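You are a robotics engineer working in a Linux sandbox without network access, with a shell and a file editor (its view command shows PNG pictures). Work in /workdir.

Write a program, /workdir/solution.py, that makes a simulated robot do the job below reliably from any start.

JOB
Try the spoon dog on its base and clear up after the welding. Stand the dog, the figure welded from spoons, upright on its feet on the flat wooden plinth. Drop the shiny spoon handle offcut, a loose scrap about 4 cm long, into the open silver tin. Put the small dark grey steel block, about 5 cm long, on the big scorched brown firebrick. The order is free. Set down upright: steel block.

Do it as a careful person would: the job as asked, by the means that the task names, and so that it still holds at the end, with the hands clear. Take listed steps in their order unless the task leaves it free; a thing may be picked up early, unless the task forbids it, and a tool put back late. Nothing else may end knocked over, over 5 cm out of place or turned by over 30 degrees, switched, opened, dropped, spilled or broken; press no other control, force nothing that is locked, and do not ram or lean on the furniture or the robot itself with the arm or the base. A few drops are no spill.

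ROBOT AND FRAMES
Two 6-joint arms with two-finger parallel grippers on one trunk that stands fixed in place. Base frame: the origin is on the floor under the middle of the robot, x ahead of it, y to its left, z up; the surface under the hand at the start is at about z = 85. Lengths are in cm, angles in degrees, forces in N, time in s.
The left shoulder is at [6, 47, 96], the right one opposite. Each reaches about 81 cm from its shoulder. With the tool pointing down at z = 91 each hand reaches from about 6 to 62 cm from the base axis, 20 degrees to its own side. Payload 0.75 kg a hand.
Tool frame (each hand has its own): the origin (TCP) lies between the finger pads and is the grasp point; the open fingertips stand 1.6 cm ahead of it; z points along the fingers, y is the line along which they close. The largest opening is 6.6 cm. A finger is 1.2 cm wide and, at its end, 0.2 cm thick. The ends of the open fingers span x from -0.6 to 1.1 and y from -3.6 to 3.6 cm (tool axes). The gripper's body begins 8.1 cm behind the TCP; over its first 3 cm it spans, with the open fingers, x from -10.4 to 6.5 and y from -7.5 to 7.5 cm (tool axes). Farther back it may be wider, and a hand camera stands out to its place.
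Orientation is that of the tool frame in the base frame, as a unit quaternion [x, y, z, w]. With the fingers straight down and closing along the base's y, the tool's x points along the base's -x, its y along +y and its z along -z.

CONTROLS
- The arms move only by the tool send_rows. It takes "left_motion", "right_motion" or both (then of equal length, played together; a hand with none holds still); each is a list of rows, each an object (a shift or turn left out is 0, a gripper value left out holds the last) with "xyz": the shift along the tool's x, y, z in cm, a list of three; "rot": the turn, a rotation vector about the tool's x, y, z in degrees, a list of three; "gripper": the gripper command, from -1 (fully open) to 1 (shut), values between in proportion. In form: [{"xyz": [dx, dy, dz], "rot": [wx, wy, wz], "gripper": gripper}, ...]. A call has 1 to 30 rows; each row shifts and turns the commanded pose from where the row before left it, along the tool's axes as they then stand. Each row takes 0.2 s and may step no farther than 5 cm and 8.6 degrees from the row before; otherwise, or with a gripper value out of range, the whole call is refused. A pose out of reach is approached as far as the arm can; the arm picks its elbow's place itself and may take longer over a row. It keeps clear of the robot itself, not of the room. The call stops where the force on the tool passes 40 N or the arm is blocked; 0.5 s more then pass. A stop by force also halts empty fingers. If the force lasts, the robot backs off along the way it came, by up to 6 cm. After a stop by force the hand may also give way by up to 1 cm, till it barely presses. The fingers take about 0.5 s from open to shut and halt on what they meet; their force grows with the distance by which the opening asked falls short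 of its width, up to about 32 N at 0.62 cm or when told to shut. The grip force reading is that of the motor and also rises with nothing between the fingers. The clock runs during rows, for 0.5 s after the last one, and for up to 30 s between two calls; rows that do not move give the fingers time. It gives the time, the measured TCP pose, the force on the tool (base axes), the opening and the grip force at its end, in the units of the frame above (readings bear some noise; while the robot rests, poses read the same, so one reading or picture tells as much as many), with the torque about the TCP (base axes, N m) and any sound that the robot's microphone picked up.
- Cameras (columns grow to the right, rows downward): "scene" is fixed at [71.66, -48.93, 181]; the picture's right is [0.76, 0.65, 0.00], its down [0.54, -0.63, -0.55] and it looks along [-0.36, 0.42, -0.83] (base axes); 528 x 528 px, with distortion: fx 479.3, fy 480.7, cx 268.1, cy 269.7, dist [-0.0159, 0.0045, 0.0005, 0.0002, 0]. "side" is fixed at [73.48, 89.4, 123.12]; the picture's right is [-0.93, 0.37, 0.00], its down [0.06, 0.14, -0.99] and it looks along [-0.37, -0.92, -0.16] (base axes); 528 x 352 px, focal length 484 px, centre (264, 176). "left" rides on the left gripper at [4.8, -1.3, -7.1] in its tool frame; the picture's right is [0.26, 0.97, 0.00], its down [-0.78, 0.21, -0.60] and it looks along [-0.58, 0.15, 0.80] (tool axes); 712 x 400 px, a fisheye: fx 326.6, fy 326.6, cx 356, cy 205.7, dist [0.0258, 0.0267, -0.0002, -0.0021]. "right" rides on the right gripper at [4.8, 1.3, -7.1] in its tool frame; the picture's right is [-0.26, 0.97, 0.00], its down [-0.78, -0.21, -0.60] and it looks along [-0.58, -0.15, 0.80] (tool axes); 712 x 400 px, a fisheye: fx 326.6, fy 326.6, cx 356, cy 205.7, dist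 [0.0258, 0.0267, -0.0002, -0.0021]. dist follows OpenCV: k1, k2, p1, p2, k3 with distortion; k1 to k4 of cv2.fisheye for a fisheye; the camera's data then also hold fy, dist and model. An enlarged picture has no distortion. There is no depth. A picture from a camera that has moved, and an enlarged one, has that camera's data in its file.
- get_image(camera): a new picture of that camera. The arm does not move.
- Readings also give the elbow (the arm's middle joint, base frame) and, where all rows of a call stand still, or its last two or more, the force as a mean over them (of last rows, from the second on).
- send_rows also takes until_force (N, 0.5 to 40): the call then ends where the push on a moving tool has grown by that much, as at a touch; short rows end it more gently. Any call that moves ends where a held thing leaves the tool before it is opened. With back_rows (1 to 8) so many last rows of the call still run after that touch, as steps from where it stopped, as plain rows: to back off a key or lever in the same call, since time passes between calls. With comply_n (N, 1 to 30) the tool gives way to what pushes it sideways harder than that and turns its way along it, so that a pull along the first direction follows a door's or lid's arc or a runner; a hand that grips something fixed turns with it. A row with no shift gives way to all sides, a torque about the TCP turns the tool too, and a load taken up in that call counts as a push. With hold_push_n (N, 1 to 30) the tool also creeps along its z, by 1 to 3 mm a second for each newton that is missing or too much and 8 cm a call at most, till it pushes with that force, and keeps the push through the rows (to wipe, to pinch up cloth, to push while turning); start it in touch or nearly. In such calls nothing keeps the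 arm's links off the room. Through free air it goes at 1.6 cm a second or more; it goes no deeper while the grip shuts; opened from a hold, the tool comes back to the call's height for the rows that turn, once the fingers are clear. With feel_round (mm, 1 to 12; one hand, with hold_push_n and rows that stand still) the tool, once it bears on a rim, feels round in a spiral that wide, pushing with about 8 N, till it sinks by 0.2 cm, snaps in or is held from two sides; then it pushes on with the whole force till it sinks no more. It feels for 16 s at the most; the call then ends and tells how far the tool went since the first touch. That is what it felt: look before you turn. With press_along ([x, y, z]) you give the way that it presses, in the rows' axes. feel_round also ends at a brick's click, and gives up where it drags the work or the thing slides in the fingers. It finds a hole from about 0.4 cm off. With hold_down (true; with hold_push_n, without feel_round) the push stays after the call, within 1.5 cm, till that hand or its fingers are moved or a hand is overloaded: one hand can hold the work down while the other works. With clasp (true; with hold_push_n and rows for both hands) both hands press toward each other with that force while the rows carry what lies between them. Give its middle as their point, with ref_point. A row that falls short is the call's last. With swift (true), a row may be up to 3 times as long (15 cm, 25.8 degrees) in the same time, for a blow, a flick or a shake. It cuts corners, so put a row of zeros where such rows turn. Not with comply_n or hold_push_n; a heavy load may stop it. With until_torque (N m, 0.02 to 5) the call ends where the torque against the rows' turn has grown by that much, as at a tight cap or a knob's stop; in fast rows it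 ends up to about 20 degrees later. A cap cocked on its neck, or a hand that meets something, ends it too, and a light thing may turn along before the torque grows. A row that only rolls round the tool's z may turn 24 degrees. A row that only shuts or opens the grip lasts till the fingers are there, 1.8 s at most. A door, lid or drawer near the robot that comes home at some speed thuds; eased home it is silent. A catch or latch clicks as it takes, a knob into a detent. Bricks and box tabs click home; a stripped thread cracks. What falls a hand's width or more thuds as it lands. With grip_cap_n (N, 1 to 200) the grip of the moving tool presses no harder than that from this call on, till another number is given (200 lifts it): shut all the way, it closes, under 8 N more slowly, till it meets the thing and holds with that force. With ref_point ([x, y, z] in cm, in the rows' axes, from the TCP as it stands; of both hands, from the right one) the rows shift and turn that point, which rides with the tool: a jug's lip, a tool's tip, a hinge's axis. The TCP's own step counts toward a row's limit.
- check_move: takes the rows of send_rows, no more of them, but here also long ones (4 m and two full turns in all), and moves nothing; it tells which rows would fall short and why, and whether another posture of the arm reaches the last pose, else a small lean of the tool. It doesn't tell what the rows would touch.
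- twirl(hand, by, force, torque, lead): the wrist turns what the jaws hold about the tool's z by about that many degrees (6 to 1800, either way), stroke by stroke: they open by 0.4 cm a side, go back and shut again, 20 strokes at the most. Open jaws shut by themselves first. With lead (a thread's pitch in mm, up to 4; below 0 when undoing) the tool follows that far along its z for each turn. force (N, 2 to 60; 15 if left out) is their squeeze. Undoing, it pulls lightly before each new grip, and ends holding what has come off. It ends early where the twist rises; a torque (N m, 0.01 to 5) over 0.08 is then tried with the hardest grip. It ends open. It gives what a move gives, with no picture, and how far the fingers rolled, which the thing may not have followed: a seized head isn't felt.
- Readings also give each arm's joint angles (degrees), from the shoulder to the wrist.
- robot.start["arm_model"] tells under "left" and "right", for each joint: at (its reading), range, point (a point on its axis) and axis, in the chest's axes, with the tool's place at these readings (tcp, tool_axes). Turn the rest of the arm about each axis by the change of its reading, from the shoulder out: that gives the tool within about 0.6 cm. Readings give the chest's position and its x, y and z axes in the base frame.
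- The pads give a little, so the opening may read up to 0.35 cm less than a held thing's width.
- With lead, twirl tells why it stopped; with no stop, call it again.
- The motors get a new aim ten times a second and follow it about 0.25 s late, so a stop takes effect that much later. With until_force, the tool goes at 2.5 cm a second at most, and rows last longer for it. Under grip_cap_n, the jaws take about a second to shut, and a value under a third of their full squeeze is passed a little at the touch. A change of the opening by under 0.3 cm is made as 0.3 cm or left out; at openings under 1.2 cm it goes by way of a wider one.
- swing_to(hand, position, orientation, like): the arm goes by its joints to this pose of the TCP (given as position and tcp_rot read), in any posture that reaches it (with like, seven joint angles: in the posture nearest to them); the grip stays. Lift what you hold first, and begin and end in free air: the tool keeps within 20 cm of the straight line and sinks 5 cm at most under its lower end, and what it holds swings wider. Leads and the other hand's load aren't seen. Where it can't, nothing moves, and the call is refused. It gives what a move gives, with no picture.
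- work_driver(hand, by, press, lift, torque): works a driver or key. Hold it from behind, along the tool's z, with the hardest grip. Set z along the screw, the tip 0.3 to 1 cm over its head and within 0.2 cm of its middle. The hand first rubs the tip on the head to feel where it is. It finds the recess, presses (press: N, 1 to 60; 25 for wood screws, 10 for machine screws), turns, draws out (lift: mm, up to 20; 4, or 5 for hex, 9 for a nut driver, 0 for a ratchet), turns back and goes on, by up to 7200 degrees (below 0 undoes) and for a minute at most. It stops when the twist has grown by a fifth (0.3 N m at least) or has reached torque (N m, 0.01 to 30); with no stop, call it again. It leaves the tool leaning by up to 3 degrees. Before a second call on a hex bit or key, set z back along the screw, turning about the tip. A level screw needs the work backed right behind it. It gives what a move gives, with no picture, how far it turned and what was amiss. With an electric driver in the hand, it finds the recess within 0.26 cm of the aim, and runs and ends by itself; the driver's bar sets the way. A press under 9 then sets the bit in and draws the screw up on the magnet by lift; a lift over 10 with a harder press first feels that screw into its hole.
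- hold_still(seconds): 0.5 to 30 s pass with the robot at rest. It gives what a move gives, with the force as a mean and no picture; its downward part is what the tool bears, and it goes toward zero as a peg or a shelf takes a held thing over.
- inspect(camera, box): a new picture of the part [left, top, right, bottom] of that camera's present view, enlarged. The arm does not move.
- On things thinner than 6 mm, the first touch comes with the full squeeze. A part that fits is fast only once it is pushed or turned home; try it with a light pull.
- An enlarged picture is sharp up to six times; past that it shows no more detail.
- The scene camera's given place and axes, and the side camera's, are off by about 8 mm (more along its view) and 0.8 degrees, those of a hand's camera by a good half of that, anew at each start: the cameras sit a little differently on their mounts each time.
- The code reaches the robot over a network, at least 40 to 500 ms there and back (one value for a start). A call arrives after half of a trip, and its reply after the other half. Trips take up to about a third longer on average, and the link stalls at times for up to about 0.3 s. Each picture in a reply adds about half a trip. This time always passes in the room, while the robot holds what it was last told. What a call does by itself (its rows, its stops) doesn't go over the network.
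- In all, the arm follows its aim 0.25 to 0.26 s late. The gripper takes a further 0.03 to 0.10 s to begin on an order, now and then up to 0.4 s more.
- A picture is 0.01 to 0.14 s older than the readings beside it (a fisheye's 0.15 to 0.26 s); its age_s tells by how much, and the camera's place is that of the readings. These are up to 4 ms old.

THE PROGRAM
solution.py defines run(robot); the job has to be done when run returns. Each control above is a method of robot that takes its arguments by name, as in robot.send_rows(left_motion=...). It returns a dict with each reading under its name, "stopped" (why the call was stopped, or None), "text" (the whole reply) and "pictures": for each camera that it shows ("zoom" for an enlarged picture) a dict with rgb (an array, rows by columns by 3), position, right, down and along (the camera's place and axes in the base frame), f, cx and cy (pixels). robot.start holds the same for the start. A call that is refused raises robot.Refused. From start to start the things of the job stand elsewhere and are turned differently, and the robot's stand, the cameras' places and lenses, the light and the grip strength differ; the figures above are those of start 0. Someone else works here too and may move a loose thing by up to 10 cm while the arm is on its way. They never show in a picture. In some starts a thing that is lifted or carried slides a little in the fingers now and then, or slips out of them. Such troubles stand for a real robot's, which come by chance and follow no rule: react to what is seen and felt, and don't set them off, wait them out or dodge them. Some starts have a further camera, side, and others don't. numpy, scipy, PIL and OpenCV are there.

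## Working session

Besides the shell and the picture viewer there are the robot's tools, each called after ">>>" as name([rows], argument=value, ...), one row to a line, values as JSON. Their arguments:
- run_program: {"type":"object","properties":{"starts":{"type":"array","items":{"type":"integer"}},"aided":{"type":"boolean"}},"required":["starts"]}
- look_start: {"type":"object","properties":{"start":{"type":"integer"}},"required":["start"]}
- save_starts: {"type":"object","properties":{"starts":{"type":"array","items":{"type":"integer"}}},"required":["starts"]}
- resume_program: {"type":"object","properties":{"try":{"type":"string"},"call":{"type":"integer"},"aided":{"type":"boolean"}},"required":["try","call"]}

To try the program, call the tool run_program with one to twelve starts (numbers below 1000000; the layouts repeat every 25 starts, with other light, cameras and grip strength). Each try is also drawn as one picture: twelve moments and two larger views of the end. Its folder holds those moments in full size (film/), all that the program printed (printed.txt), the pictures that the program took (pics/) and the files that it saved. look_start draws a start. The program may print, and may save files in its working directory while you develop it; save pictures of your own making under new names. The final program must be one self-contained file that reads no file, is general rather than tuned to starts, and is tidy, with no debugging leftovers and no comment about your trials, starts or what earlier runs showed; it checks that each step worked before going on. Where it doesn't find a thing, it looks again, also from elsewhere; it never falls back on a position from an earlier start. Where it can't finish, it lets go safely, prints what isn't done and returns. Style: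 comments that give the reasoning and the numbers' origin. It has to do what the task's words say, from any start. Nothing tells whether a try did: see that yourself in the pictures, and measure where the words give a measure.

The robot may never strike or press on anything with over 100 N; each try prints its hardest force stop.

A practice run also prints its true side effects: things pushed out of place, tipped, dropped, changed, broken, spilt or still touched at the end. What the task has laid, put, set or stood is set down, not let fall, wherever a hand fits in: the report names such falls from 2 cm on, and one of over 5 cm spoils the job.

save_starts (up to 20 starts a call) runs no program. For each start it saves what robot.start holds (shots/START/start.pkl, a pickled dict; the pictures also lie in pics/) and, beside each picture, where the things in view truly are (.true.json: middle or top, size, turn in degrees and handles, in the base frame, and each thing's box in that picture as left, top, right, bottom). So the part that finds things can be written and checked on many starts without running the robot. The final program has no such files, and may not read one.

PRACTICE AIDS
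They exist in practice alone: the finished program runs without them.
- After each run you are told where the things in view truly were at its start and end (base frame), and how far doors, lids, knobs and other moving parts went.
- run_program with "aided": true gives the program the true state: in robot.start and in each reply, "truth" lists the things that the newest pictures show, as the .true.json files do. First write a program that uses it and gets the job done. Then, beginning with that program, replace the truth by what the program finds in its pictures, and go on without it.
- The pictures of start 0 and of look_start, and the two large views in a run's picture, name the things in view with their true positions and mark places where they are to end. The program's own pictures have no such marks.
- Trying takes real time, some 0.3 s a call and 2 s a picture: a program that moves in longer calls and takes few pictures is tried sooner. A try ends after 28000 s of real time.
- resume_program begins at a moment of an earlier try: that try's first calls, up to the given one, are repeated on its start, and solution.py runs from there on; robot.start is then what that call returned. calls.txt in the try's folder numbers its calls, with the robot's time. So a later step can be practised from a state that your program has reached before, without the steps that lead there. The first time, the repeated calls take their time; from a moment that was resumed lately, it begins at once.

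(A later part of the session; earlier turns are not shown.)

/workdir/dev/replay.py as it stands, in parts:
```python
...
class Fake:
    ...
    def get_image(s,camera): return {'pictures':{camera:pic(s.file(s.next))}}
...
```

View /workdir/view/a1088.png

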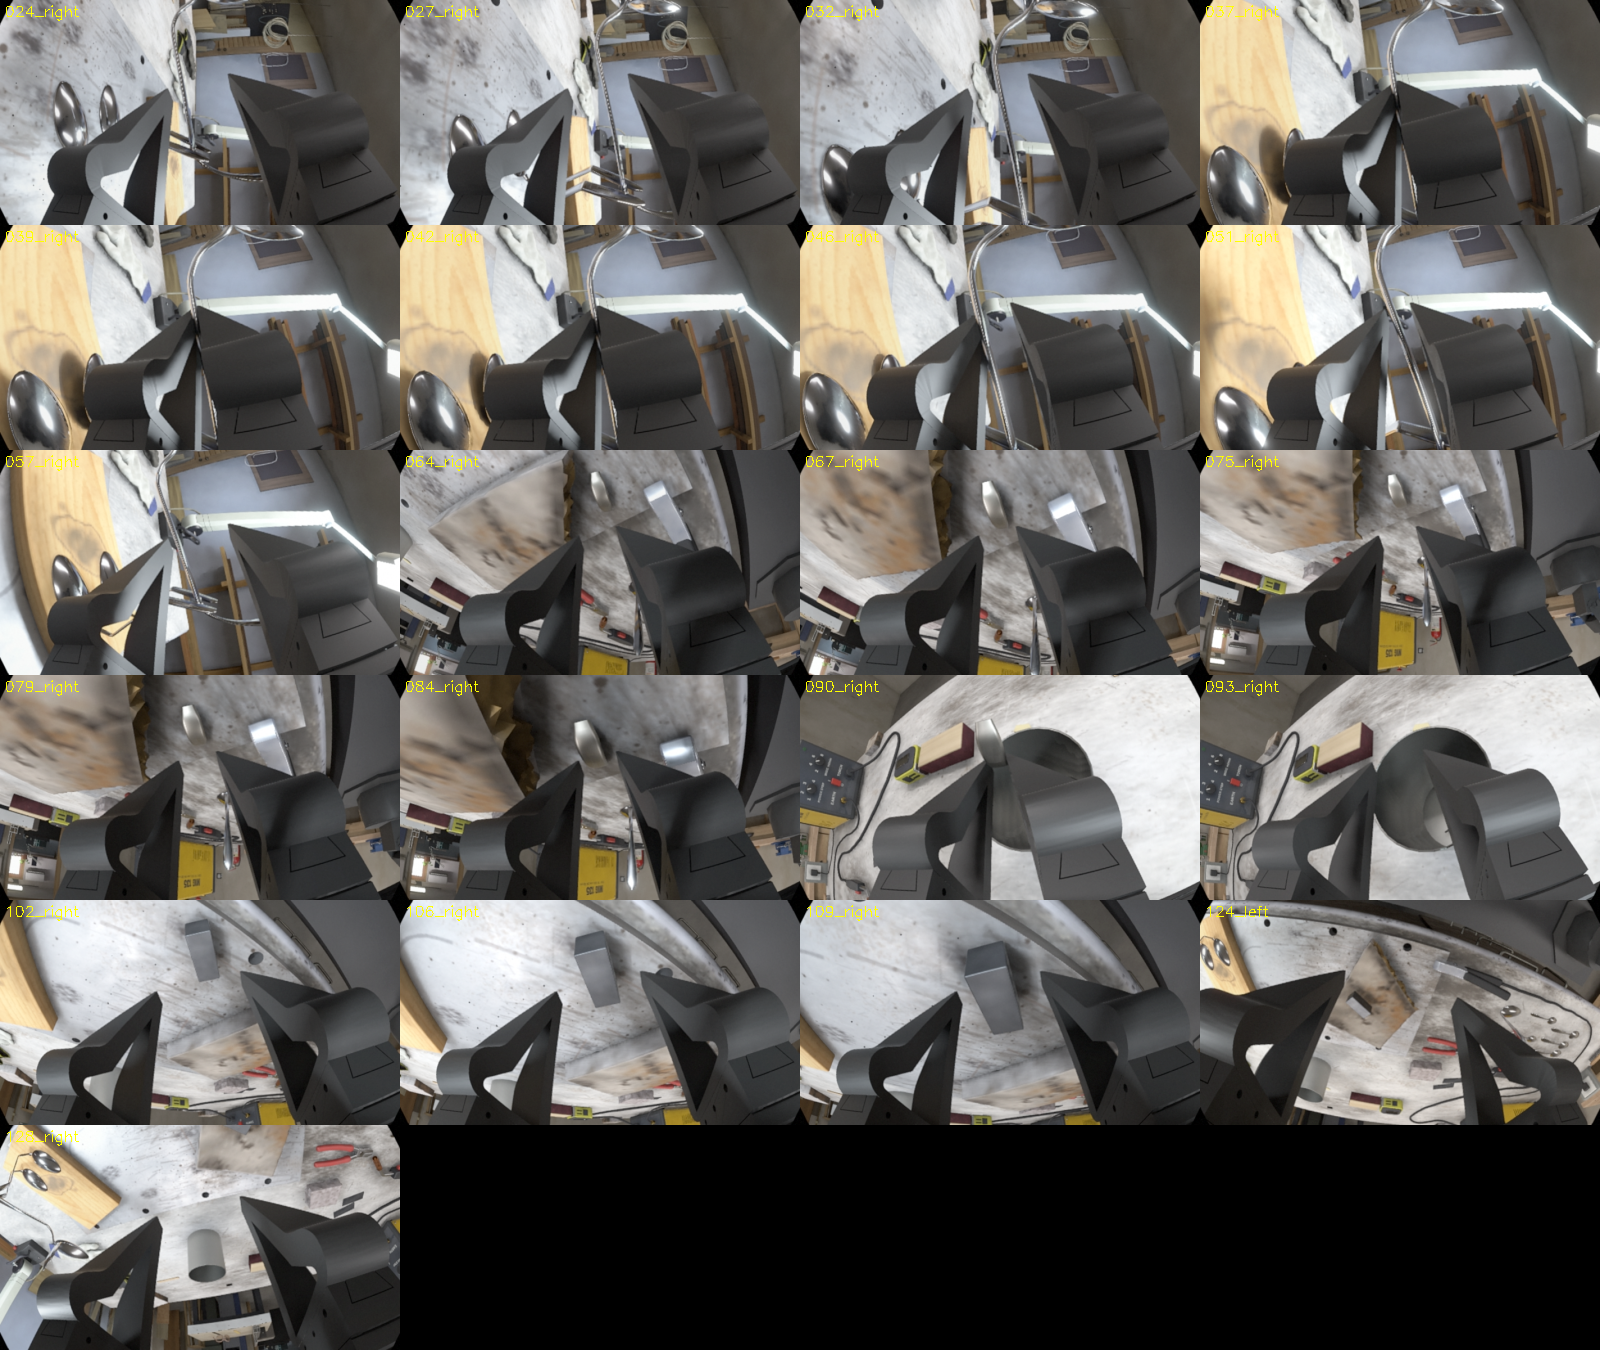

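View /workdir/view/a1094.png

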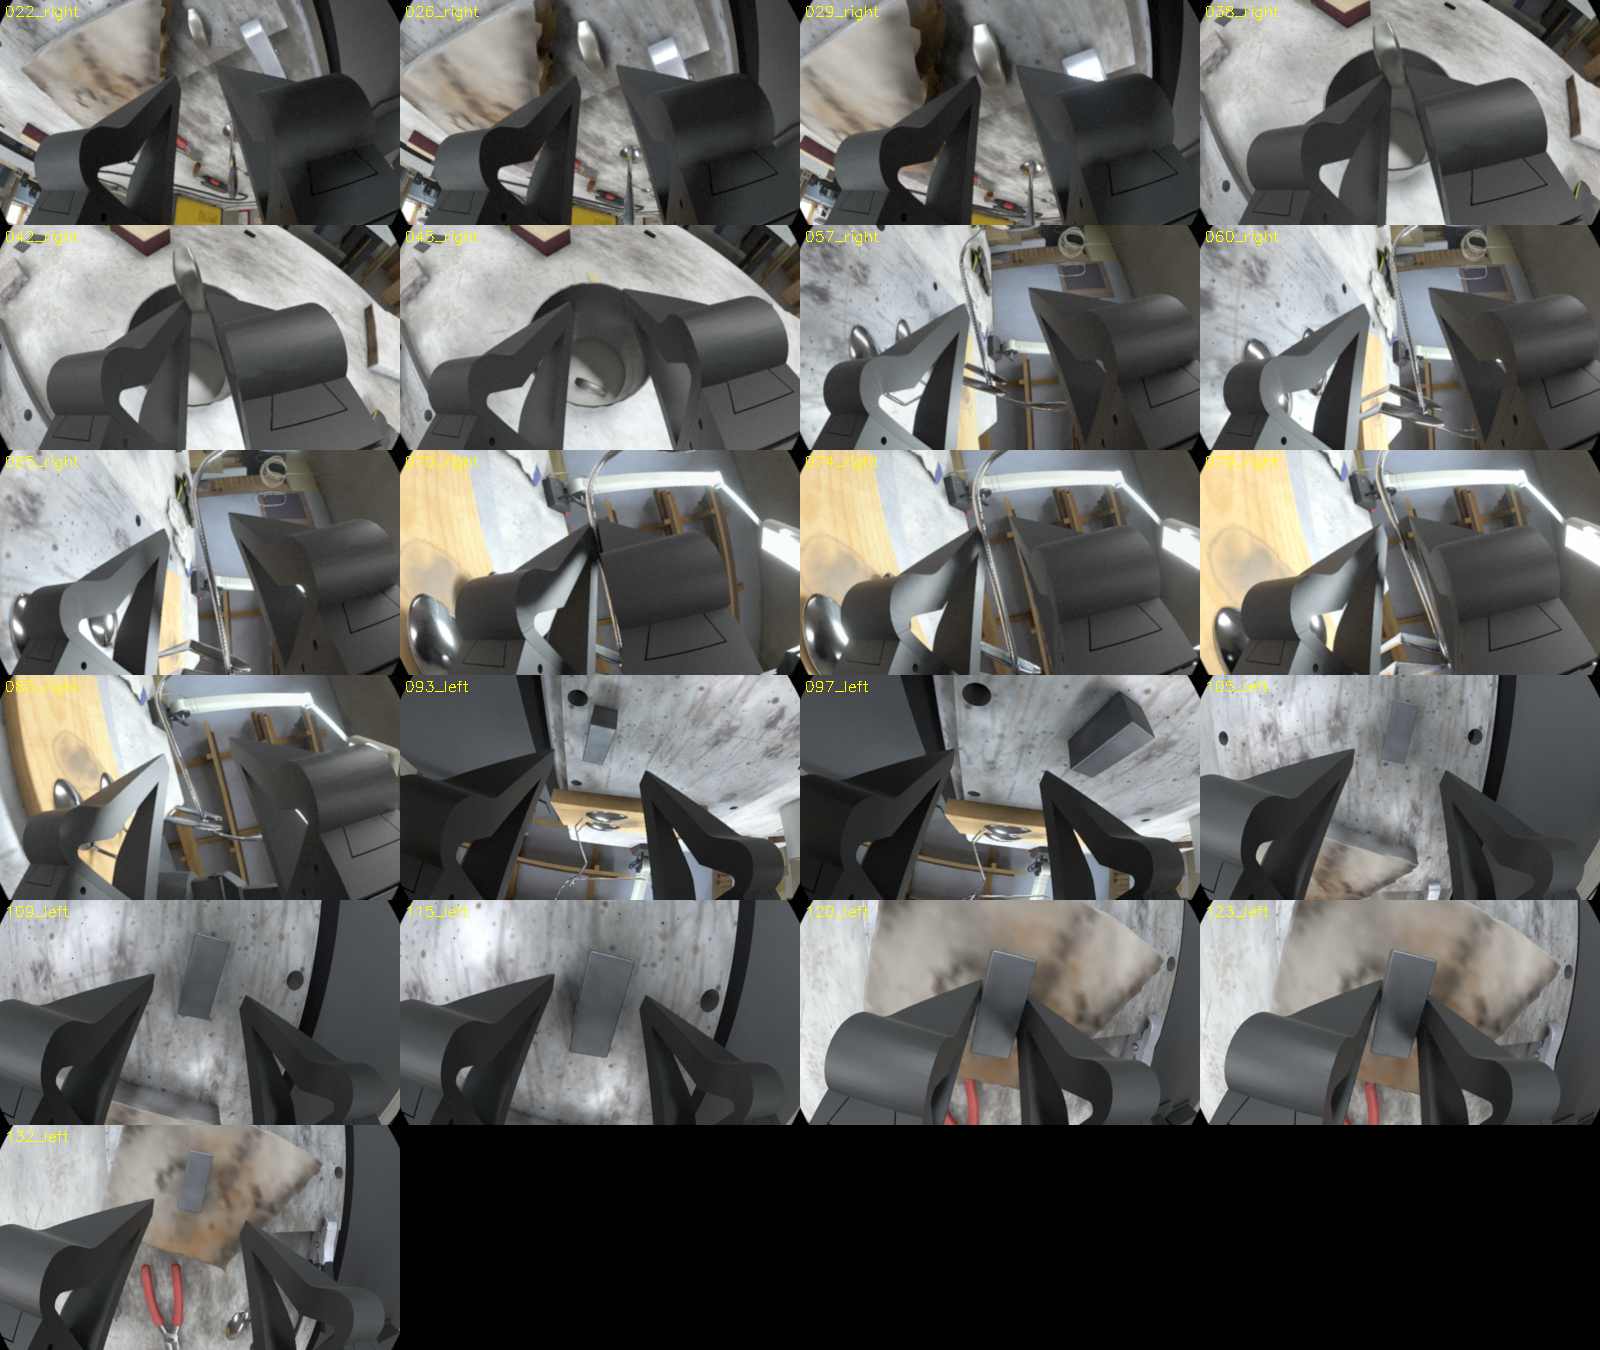

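View /workdir/view/a1086.png

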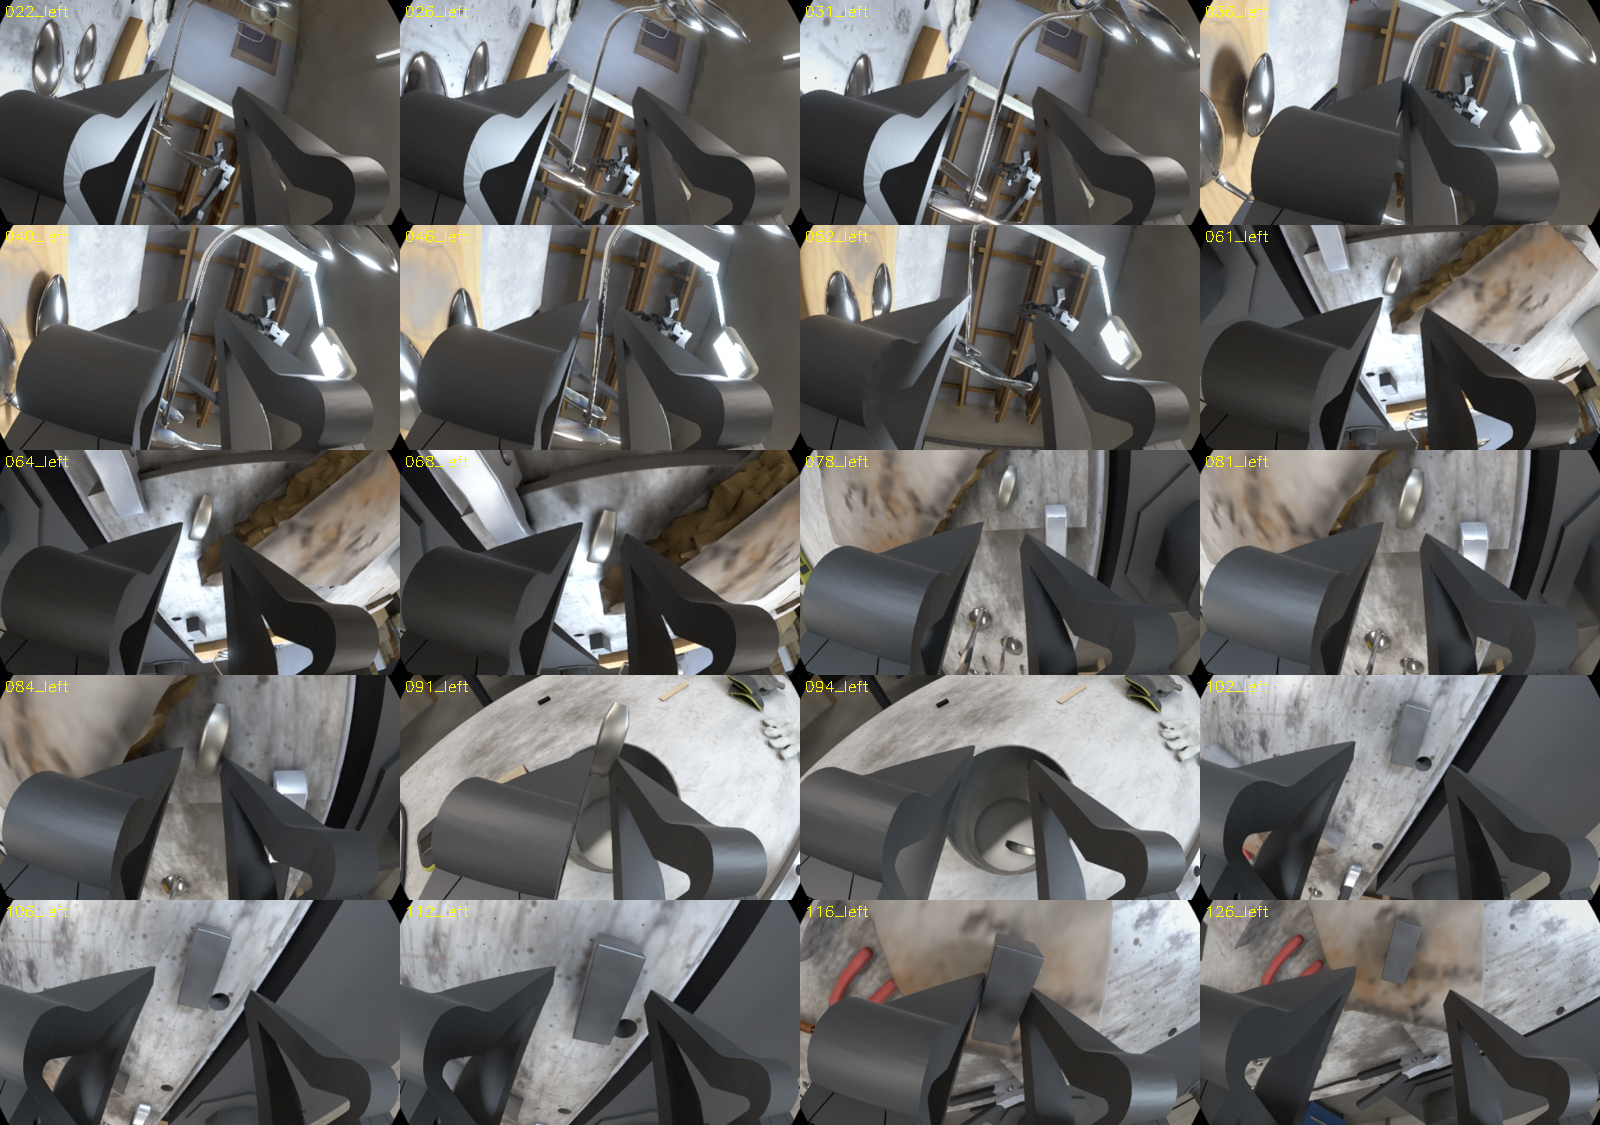

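View /workdir/view/a1090.png

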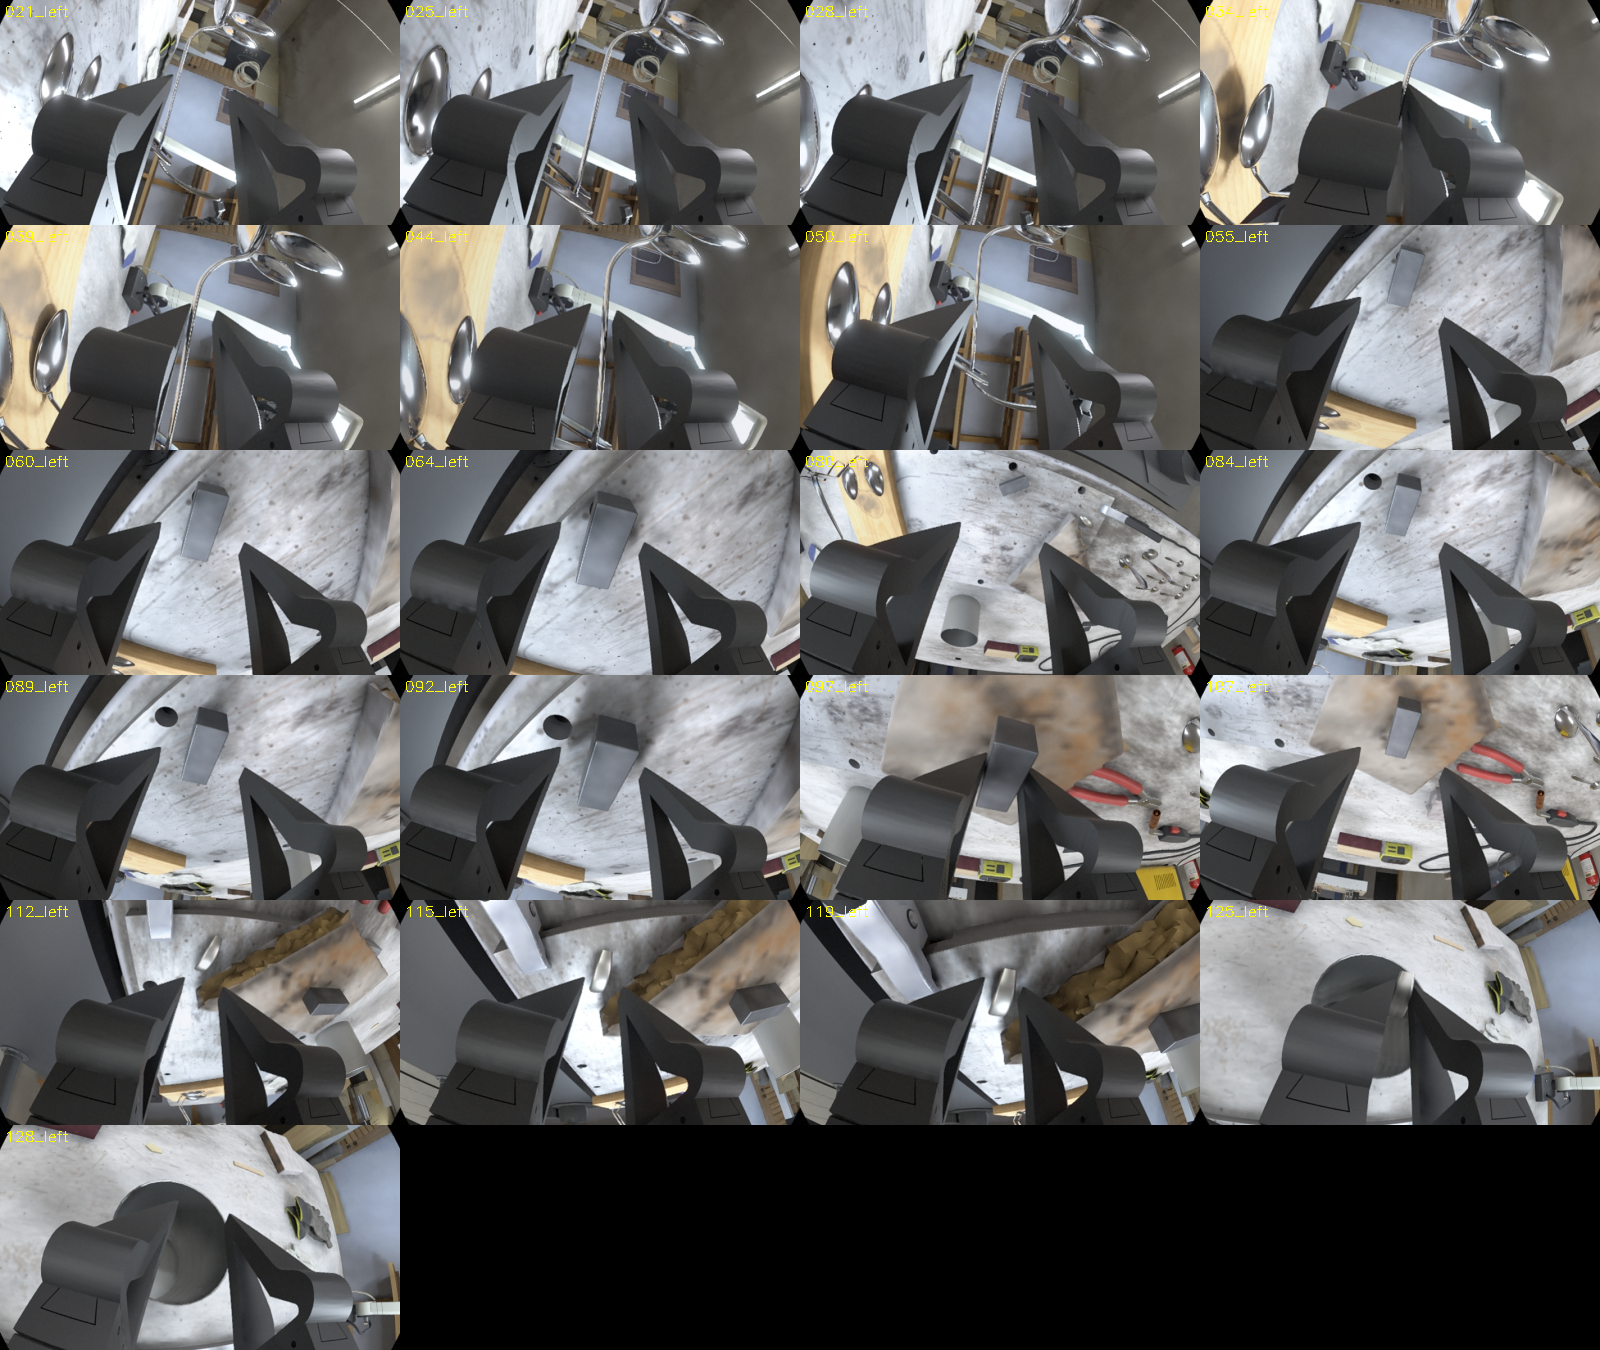

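```bash
cd /workdir && python3 -c "
import cv2,numpy as np
d='runs/064_start1088/pics/'
o=[]
for n in ('090_right','093_right'):
    im=cv2.imread(d+n+'.png')[60:340,250:560]; o.append(cv2.resize((255*(im/255.)**0.75).astype(np.uint8),None,fx=2.5,fy=2.5,interpolation=cv2.INTER_CUBIC))
cv2.imwrite('view/a.png',np.hstack(o))"; sed -n '84,110p' runs/064_start1088/calls.txt; ls runs/064_start1088 runs/064_start1088/film; grep -n "LIFT *[,=]" solution.py | head; sed -n '/    def route/,/^def facing/p' solution.py
```

```text
84 219.1 s send_rows
85 219.2 s get_image
86 219.5 s inspect
87 222.5 s send_rows
88 222.6 s get_image
89 222.9 s inspect
90 224.6 s send_rows
91 229.6 s send_rows
92 231.4 s send_rows
93 234.0 s send_rows
94 239.8 s send_rows
95 240.0 s inspect
96 240.1 s inspect
97 240.3 s inspect
98 240.5 s inspect
99 240.7 s inspect
100 250.5 s send_rows
101 250.6 s get_image
102 261.0 s send_rows
103 265.9 s send_rows
104 266.0 s get_image
105 275.4 s send_rows
106 275.5 s inspect
107 275.7 s inspect
108 275.9 s inspect
109 276.1 s inspect
110 276.3 s inspect
runs/064_start1088:
calls.txt
film
film.png
pics
printed.txt
solution.py

runs/064_start1088/film:
00_0s.png
01_15s.png
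02_61s.png
03_74s.png
04_92s.png
05_106s.png
06_132s.png
07_151s.png
08_173s.png
09_206s.png
10_250s.png
11_276s.png
1010:LIFT = 1.5  # a thing is carried this high over where it is taken and set down
    def route(self, arm, A, B, gap, held=None, grip=None):
        """The cost and the poses of the safest way from A to B; infinity and None if there is none.

        The ways tried are a few spines, each bent sideways and up over a lattice. The soft arm
        strays by up to 2.5 cm, so it keeps about twice that from the dog and the tin where it can.
        Costs are in cm of free way: a cm that grazes the dog counts as 40, the tin 24, the rest 16.
        """
        if held:
            feet = apply(A @ inverse(grip), held.outermost)
            A = shifted(A, max(0, LIFT - (feet[:, 2] - self.ground(feet)).min()) * Z)
        found = [(np.inf, None)]
        for spine in spines(arm, A, B, level=held in (DOG, BLOCK)):
            nodes, ends = lattice(arm, spine)
            T = nodes.reshape(-1, 4, 4)
            usable = np.flatnonzero(arm.slack(T) > min(*arm.slack(T[ends]), 0) - 4)  # 4 of the 7 degrees to spare
            rooms, danger = self.hazards(arm, T[usable], gap, held, grip)
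            away = np.linalg.norm(T[usable, None, :3, 3] - T[ends, :3, 3], axis=-1)
            for room, wanted, weight in zip(rooms, (6, 4.5, 3.2), (40, 24, 16)):
                # Near the two ends the way may be as tight as they are.
                least = np.minimum(1.5, (room[np.searchsorted(usable, ends)] - 0.5 + 0.2 * away).min(1))
                danger = danger + np.where(room < least, np.inf, weight * (1 - room / wanted).clip(0) ** 2)
            risk = np.full(len(T), np.inf)
            risk[usable] = danger
            found.append(cheapest_path(arm, nodes, risk, ends))
        return cheapest(found)[0]

    def travel(self, arm, B, held=None, grip=None):
        """Go to B by a clear way, with the other arm out of it; slowly with a load. False if stopped."""
        if B is not arm.home:
            self.park(other for other in self.arms if other is not arm)
        _, way = self.route(arm, arm.tool, B, arm.gap, held, grip)
        if way is None:
            raise Trouble(f"the {arm.side} arm has no clear way")
        return arm.follow(way, 1.5 if held else 3.0)

    def go(self, arm, B):
        """Take an empty hand to B; after a stop the way is planned anew."""
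        if not any(self.travel(arm, B) for _ in range(2)):
            raise Trouble(f"the {arm.side} arm is stopped on its way")

    def park(self, arms):
        """Take the arms to their own sides, clear of the work and of the fixed camera's view."""
        for arm in arms:
            if apart(arm.tool, arm.home)[0] > 6:
                self.go(arm, arm.home)


def displaced(shape, A, B):
    """Whether two places of a thing differ by more than its finding can be off."""
    return np.linalg.norm(apply(A, shape.middle) - apply(B, shape.middle)) > 1.2


def facing(shape, T, earlier, views):
```

View /workdir/view/a.png

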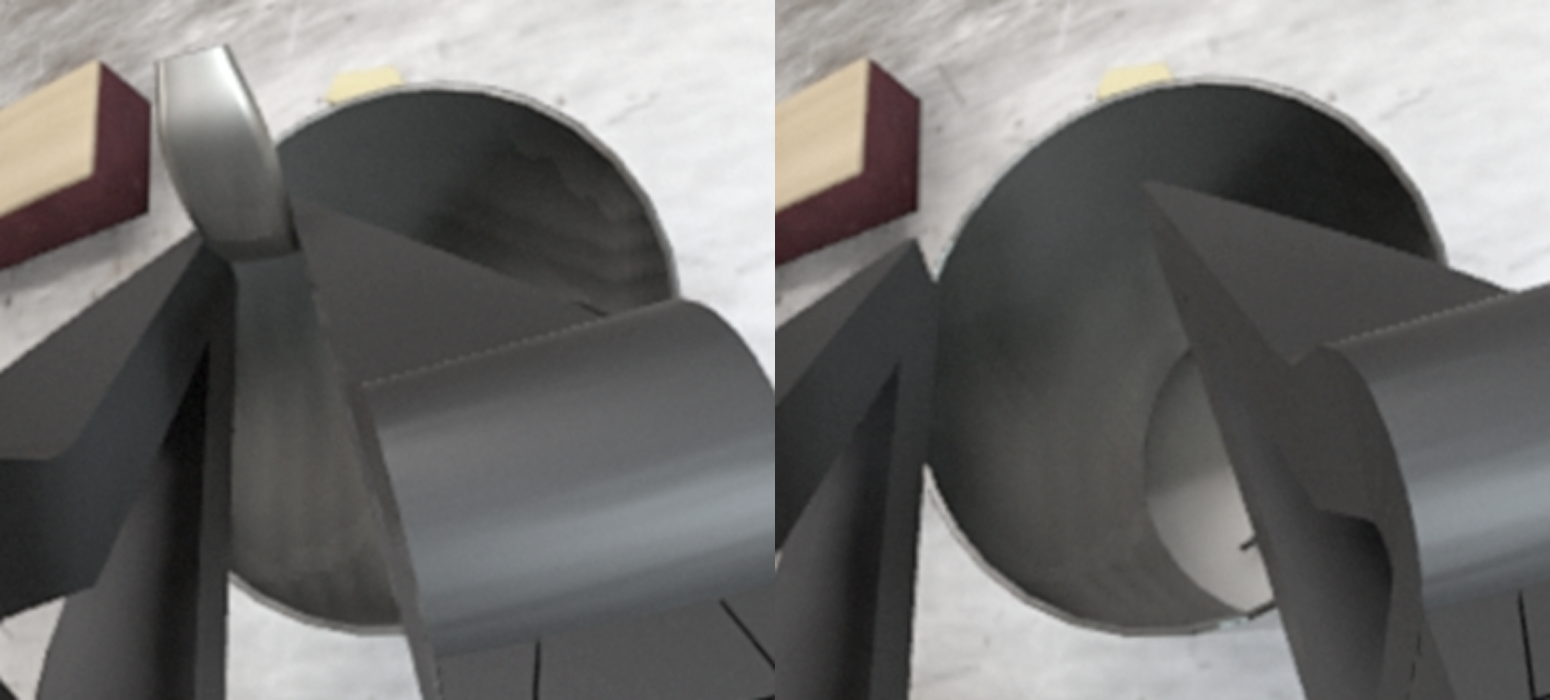

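```bash
cd /workdir && sed -n '70,84p' runs/064_start1088/calls.txt; cat > solution.py <<'EOF'
def run(robot):
    s = robot.start
    print(s["text"][:900])
    for t in s.get("truth", []):
        if any(k in str(t.get("name")) for k in ("offcut", "block", "tin")):
            print(t)
    r = robot.send_rows(right_motion=[{"gripper": -1}] * 3)
    r = robot.get_image(camera="right")
    for t in r.get("truth", []):
        if any(k in str(t.get("name")) for k in ("offcut", "block", "tin")):
            print(t)
EOF
```

```text
70 173.2 s send_rows
71 176.8 s send_rows
72 177.0 s get_image
73 177.5 s inspect
74 182.1 s send_rows
75 182.2 s get_image
76 182.7 s inspect
77 186.7 s send_rows
78 189.7 s send_rows
79 206.2 s send_rows
80 213.7 s send_rows
81 215.3 s send_rows
82 215.4 s get_image
83 215.8 s inspect
84 219.1 s send_rows
```

>>> resume_program(try="064_start1088", call=91, aided=true)

```text
start 1088: the program ran to its end; ended at 231 s after 2 calls; force stops 0; side effects: none; picture: runs/065_start1088/film.png
truly, at the start (base frame, cm): spoon dog middle [43.6, -12.2, 96.2], turned -152.0 degrees; wooden plinth middle [36.6, -36.8, 88.2], turned 18.0 degrees; spoon handle offcut middle [30.4, 9.5, 87.5], turned -112.0 degrees; quench tin middle [70.1, -13.3, 90.7], turned -136.0 degrees; steel block middle [26.5, -14.3, 88.2], turned -42.0 degrees; scorched firebrick middle [41.9, 6.8, 88.5], turned -90.0 degrees; bent spoon leg middle [32.9, 36.7, 91.1], turned -80.0 degrees; teaspoon middle [31.5, 51.0, 85.4], turned -90.0 degrees; teaspoon middle [39.9, 48.5, 85.4], turned -93.0 degrees; welding plate middle [38.8, -15.3, 86.0], turned -90.0 degrees; bent spoon leg middle [37.6, 29.5, 91.1], turned -110.0 degrees; teaspoon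 middle [44.6, 48.0, 85.4], turned -86.0 degrees; spoon handle middle [34.1, 62.5, 85.4], turned to 0.0 degrees (shut 0.0, open 90.0); spoon handle middle [39.2, 61.5, 85.4], turned to 0.0 degrees (shut 0.0, open 90.0); spoon handle middle [44.8, 61.5, 85.4], turned to 0.0 degrees (shut 0.0, open 90.0); earth clamp lever middle [26.3, 20.0, 89.8], turned to -1.0 degrees (shut 0.0, open 22.0)
truly, at the end (base frame, cm): spoon dog middle [37.2, -36.5, 98.7], turned -160.0 degrees; wooden plinth middle [36.6, -36.8, 88.2], turned 18.0 degrees; spoon handle offcut middle [67.5, -13.6, 85.9], turned -104.0 degrees; quench tin middle [70.1, -13.3, 90.7], turned -136.0 degrees; steel block middle [36.6, -1.1, 91.1], turned -37.0 degrees; scorched firebrick middle [36.5, 0.8, 88.5], turned -90.0 degrees; welding plate middle [38.7, -15.3, 86.0], turned -90.0 degrees; earth clamp lever middle [26.2, 20.0, 89.8], turned to -1.0 degrees (shut 0.0, open 22.0); earth clamp middle [26.2, 19.5, 86.2], turned -90.0 degrees; bent spoon leg middle [37.6, 29.5, 91.1], turned -110.0 degrees; pliers middle [49.8, 26.1, 85.8], turned 90.0 degrees; bent spoon leg middle [32.9, 36.7, 91.1], turned -80.0 degrees; teaspoon middle [31.5, 51.0, 85.4], turned -90.0 degrees; broken firebrick middle [59.9, 21.0, 86.5], turned -90.0 degrees; teaspoon middle [39.9, 48.5, 85.4], turned -93.0 degrees; spoon handle middle [34.1, 62.5, 85.4], turned to 0.0 degrees (shut 0.0, open 90.0)
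truly, parts that move: spoon handle turns from 0 (shut) to 90 (open) degrees: 0 at the start, 0 to 0 on the way, 0 at the end; spoon handle turns from 0 (shut) to 90 (open) degrees: 0 at the start, 0 to 0 on the way, 0 at the end; spoon handle turns from 0 (shut) to 90 (open) degrees: 0 at the start, 0 to 0 on the way, 0 at the end; earth clamp lever turns from 0 (shut) to 22 (open) degrees: -1 at the start, -1.1 to -1 on the way, -1 at the end; lamp head turns from 0 (shut) to 60 (open) degrees: 0 at the start, 0 to 0 on the way, 0 at the end; lamp arm turns from 0 (shut) to 35 (open) degrees: 0 at the start, 0 to 0 on the way, 0 at the end; spoon handle turns from 0 (shut) to 90 (open) degrees: 0 at the start, 0 to 0 on the way, 0 at the end
t: 229.6
left_position: [24.38, 47.25, 113.36]
left_tcp_rot: [0.003, 1.0, -0.015, -0.002]
left_force: [-1.0, -0.3, 0.1]
left_moment: [0.01, -0.02, 0.05]
left_finger_gap: 6.61
left_grip_force: 0.1
left_joint angles: [-2.6, -30.9, 0.0, 104.4, 1.8, 106.8, -2.4]
left_elbow: [-4.29, 46.49, 124.8]
right_position: [38.63, 1.32, 94.29]
right_tcp_rot: [-0.384, 0.914, 0.026, 0.127]
right_force: [-4.9, -9.3, -4.3]
right_moment: [0.26, -0.27, 0.07]
right_finger_gap: 0.0
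right_grip_force: 25.5
right_joint angles: [58.0, 39.4, 0.0, 54.0, -6.1, 73.0, 13.5]
right_elbow: [18.5, -27.01, 115.4]
right joints allow a turn about the tool's z of: [160.0, -180.0]
chest position: [-0.02, -0.01, 96.0]
chest axes: [[1.0, 0.0, 0.0], [0.0, 1.0, 0.0], [0.0, 0.0, 1.0]]
stopped in row 19 (right hand): the held thing left the tool; the commanded pose is now the measured one
{'name': 'spoon handle offcut', 'centre': [67.5, -13.6, 85.9], 'size': [4.2, 1.1, 1.1], 'yaw': -104.0, 'tilt': 78, 'foot_top_z': [85.2, 86.6]}
{'name': 'quench tin', 'centre': [70.1, -13.3, 90.7], 'size': [10.0, 10.0, 11.5], 'yaw': -136.0, 'tilt': 0, 'foot_top_z': [85.0, 96.5]}
{'name': 'steel block', 'centre': [36.6, -1.1, 91.1], 'size': [2.0, 5.0, 2.4], 'yaw': -37.0, 'tilt': 0, 'foot_top_z': [89.9, 92.3]}
{'name': 'spoon handle offcut', 'centre': [67.5, -13.6, 85.9], 'size': [4.2, 1.1, 1.1], 'yaw': -104.0, 'tilt': 78, 'foot_top_z': [85.2, 86.6]}
{'name': 'quench tin', 'centre': [70.1, -13.3, 90.7], 'size': [10.0, 10.0, 11.5], 'yaw': -136.0, 'tilt': 0, 'foot_top_z': [85.0, 96.5]}
{'name': 'steel block', 'centre': [36.6, -1.1, 91.1], 'size': [2.0, 5.0, 2.4], 'yaw': -37.0, 'tilt': 0, 'foot_top_z': [89.9, 92.3]}
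```

```bash
cd /workdir && cp /tmp/solution_v9.py solution.py && cmp solution.py runs/064_start1088/solution.py && cmp solution.py runs/063_start1072/solution.py && echo "identical to the tested file" && python3 -c "import solution; print(callable(solution.run))"
```

```text
identical to the tested file
True
```

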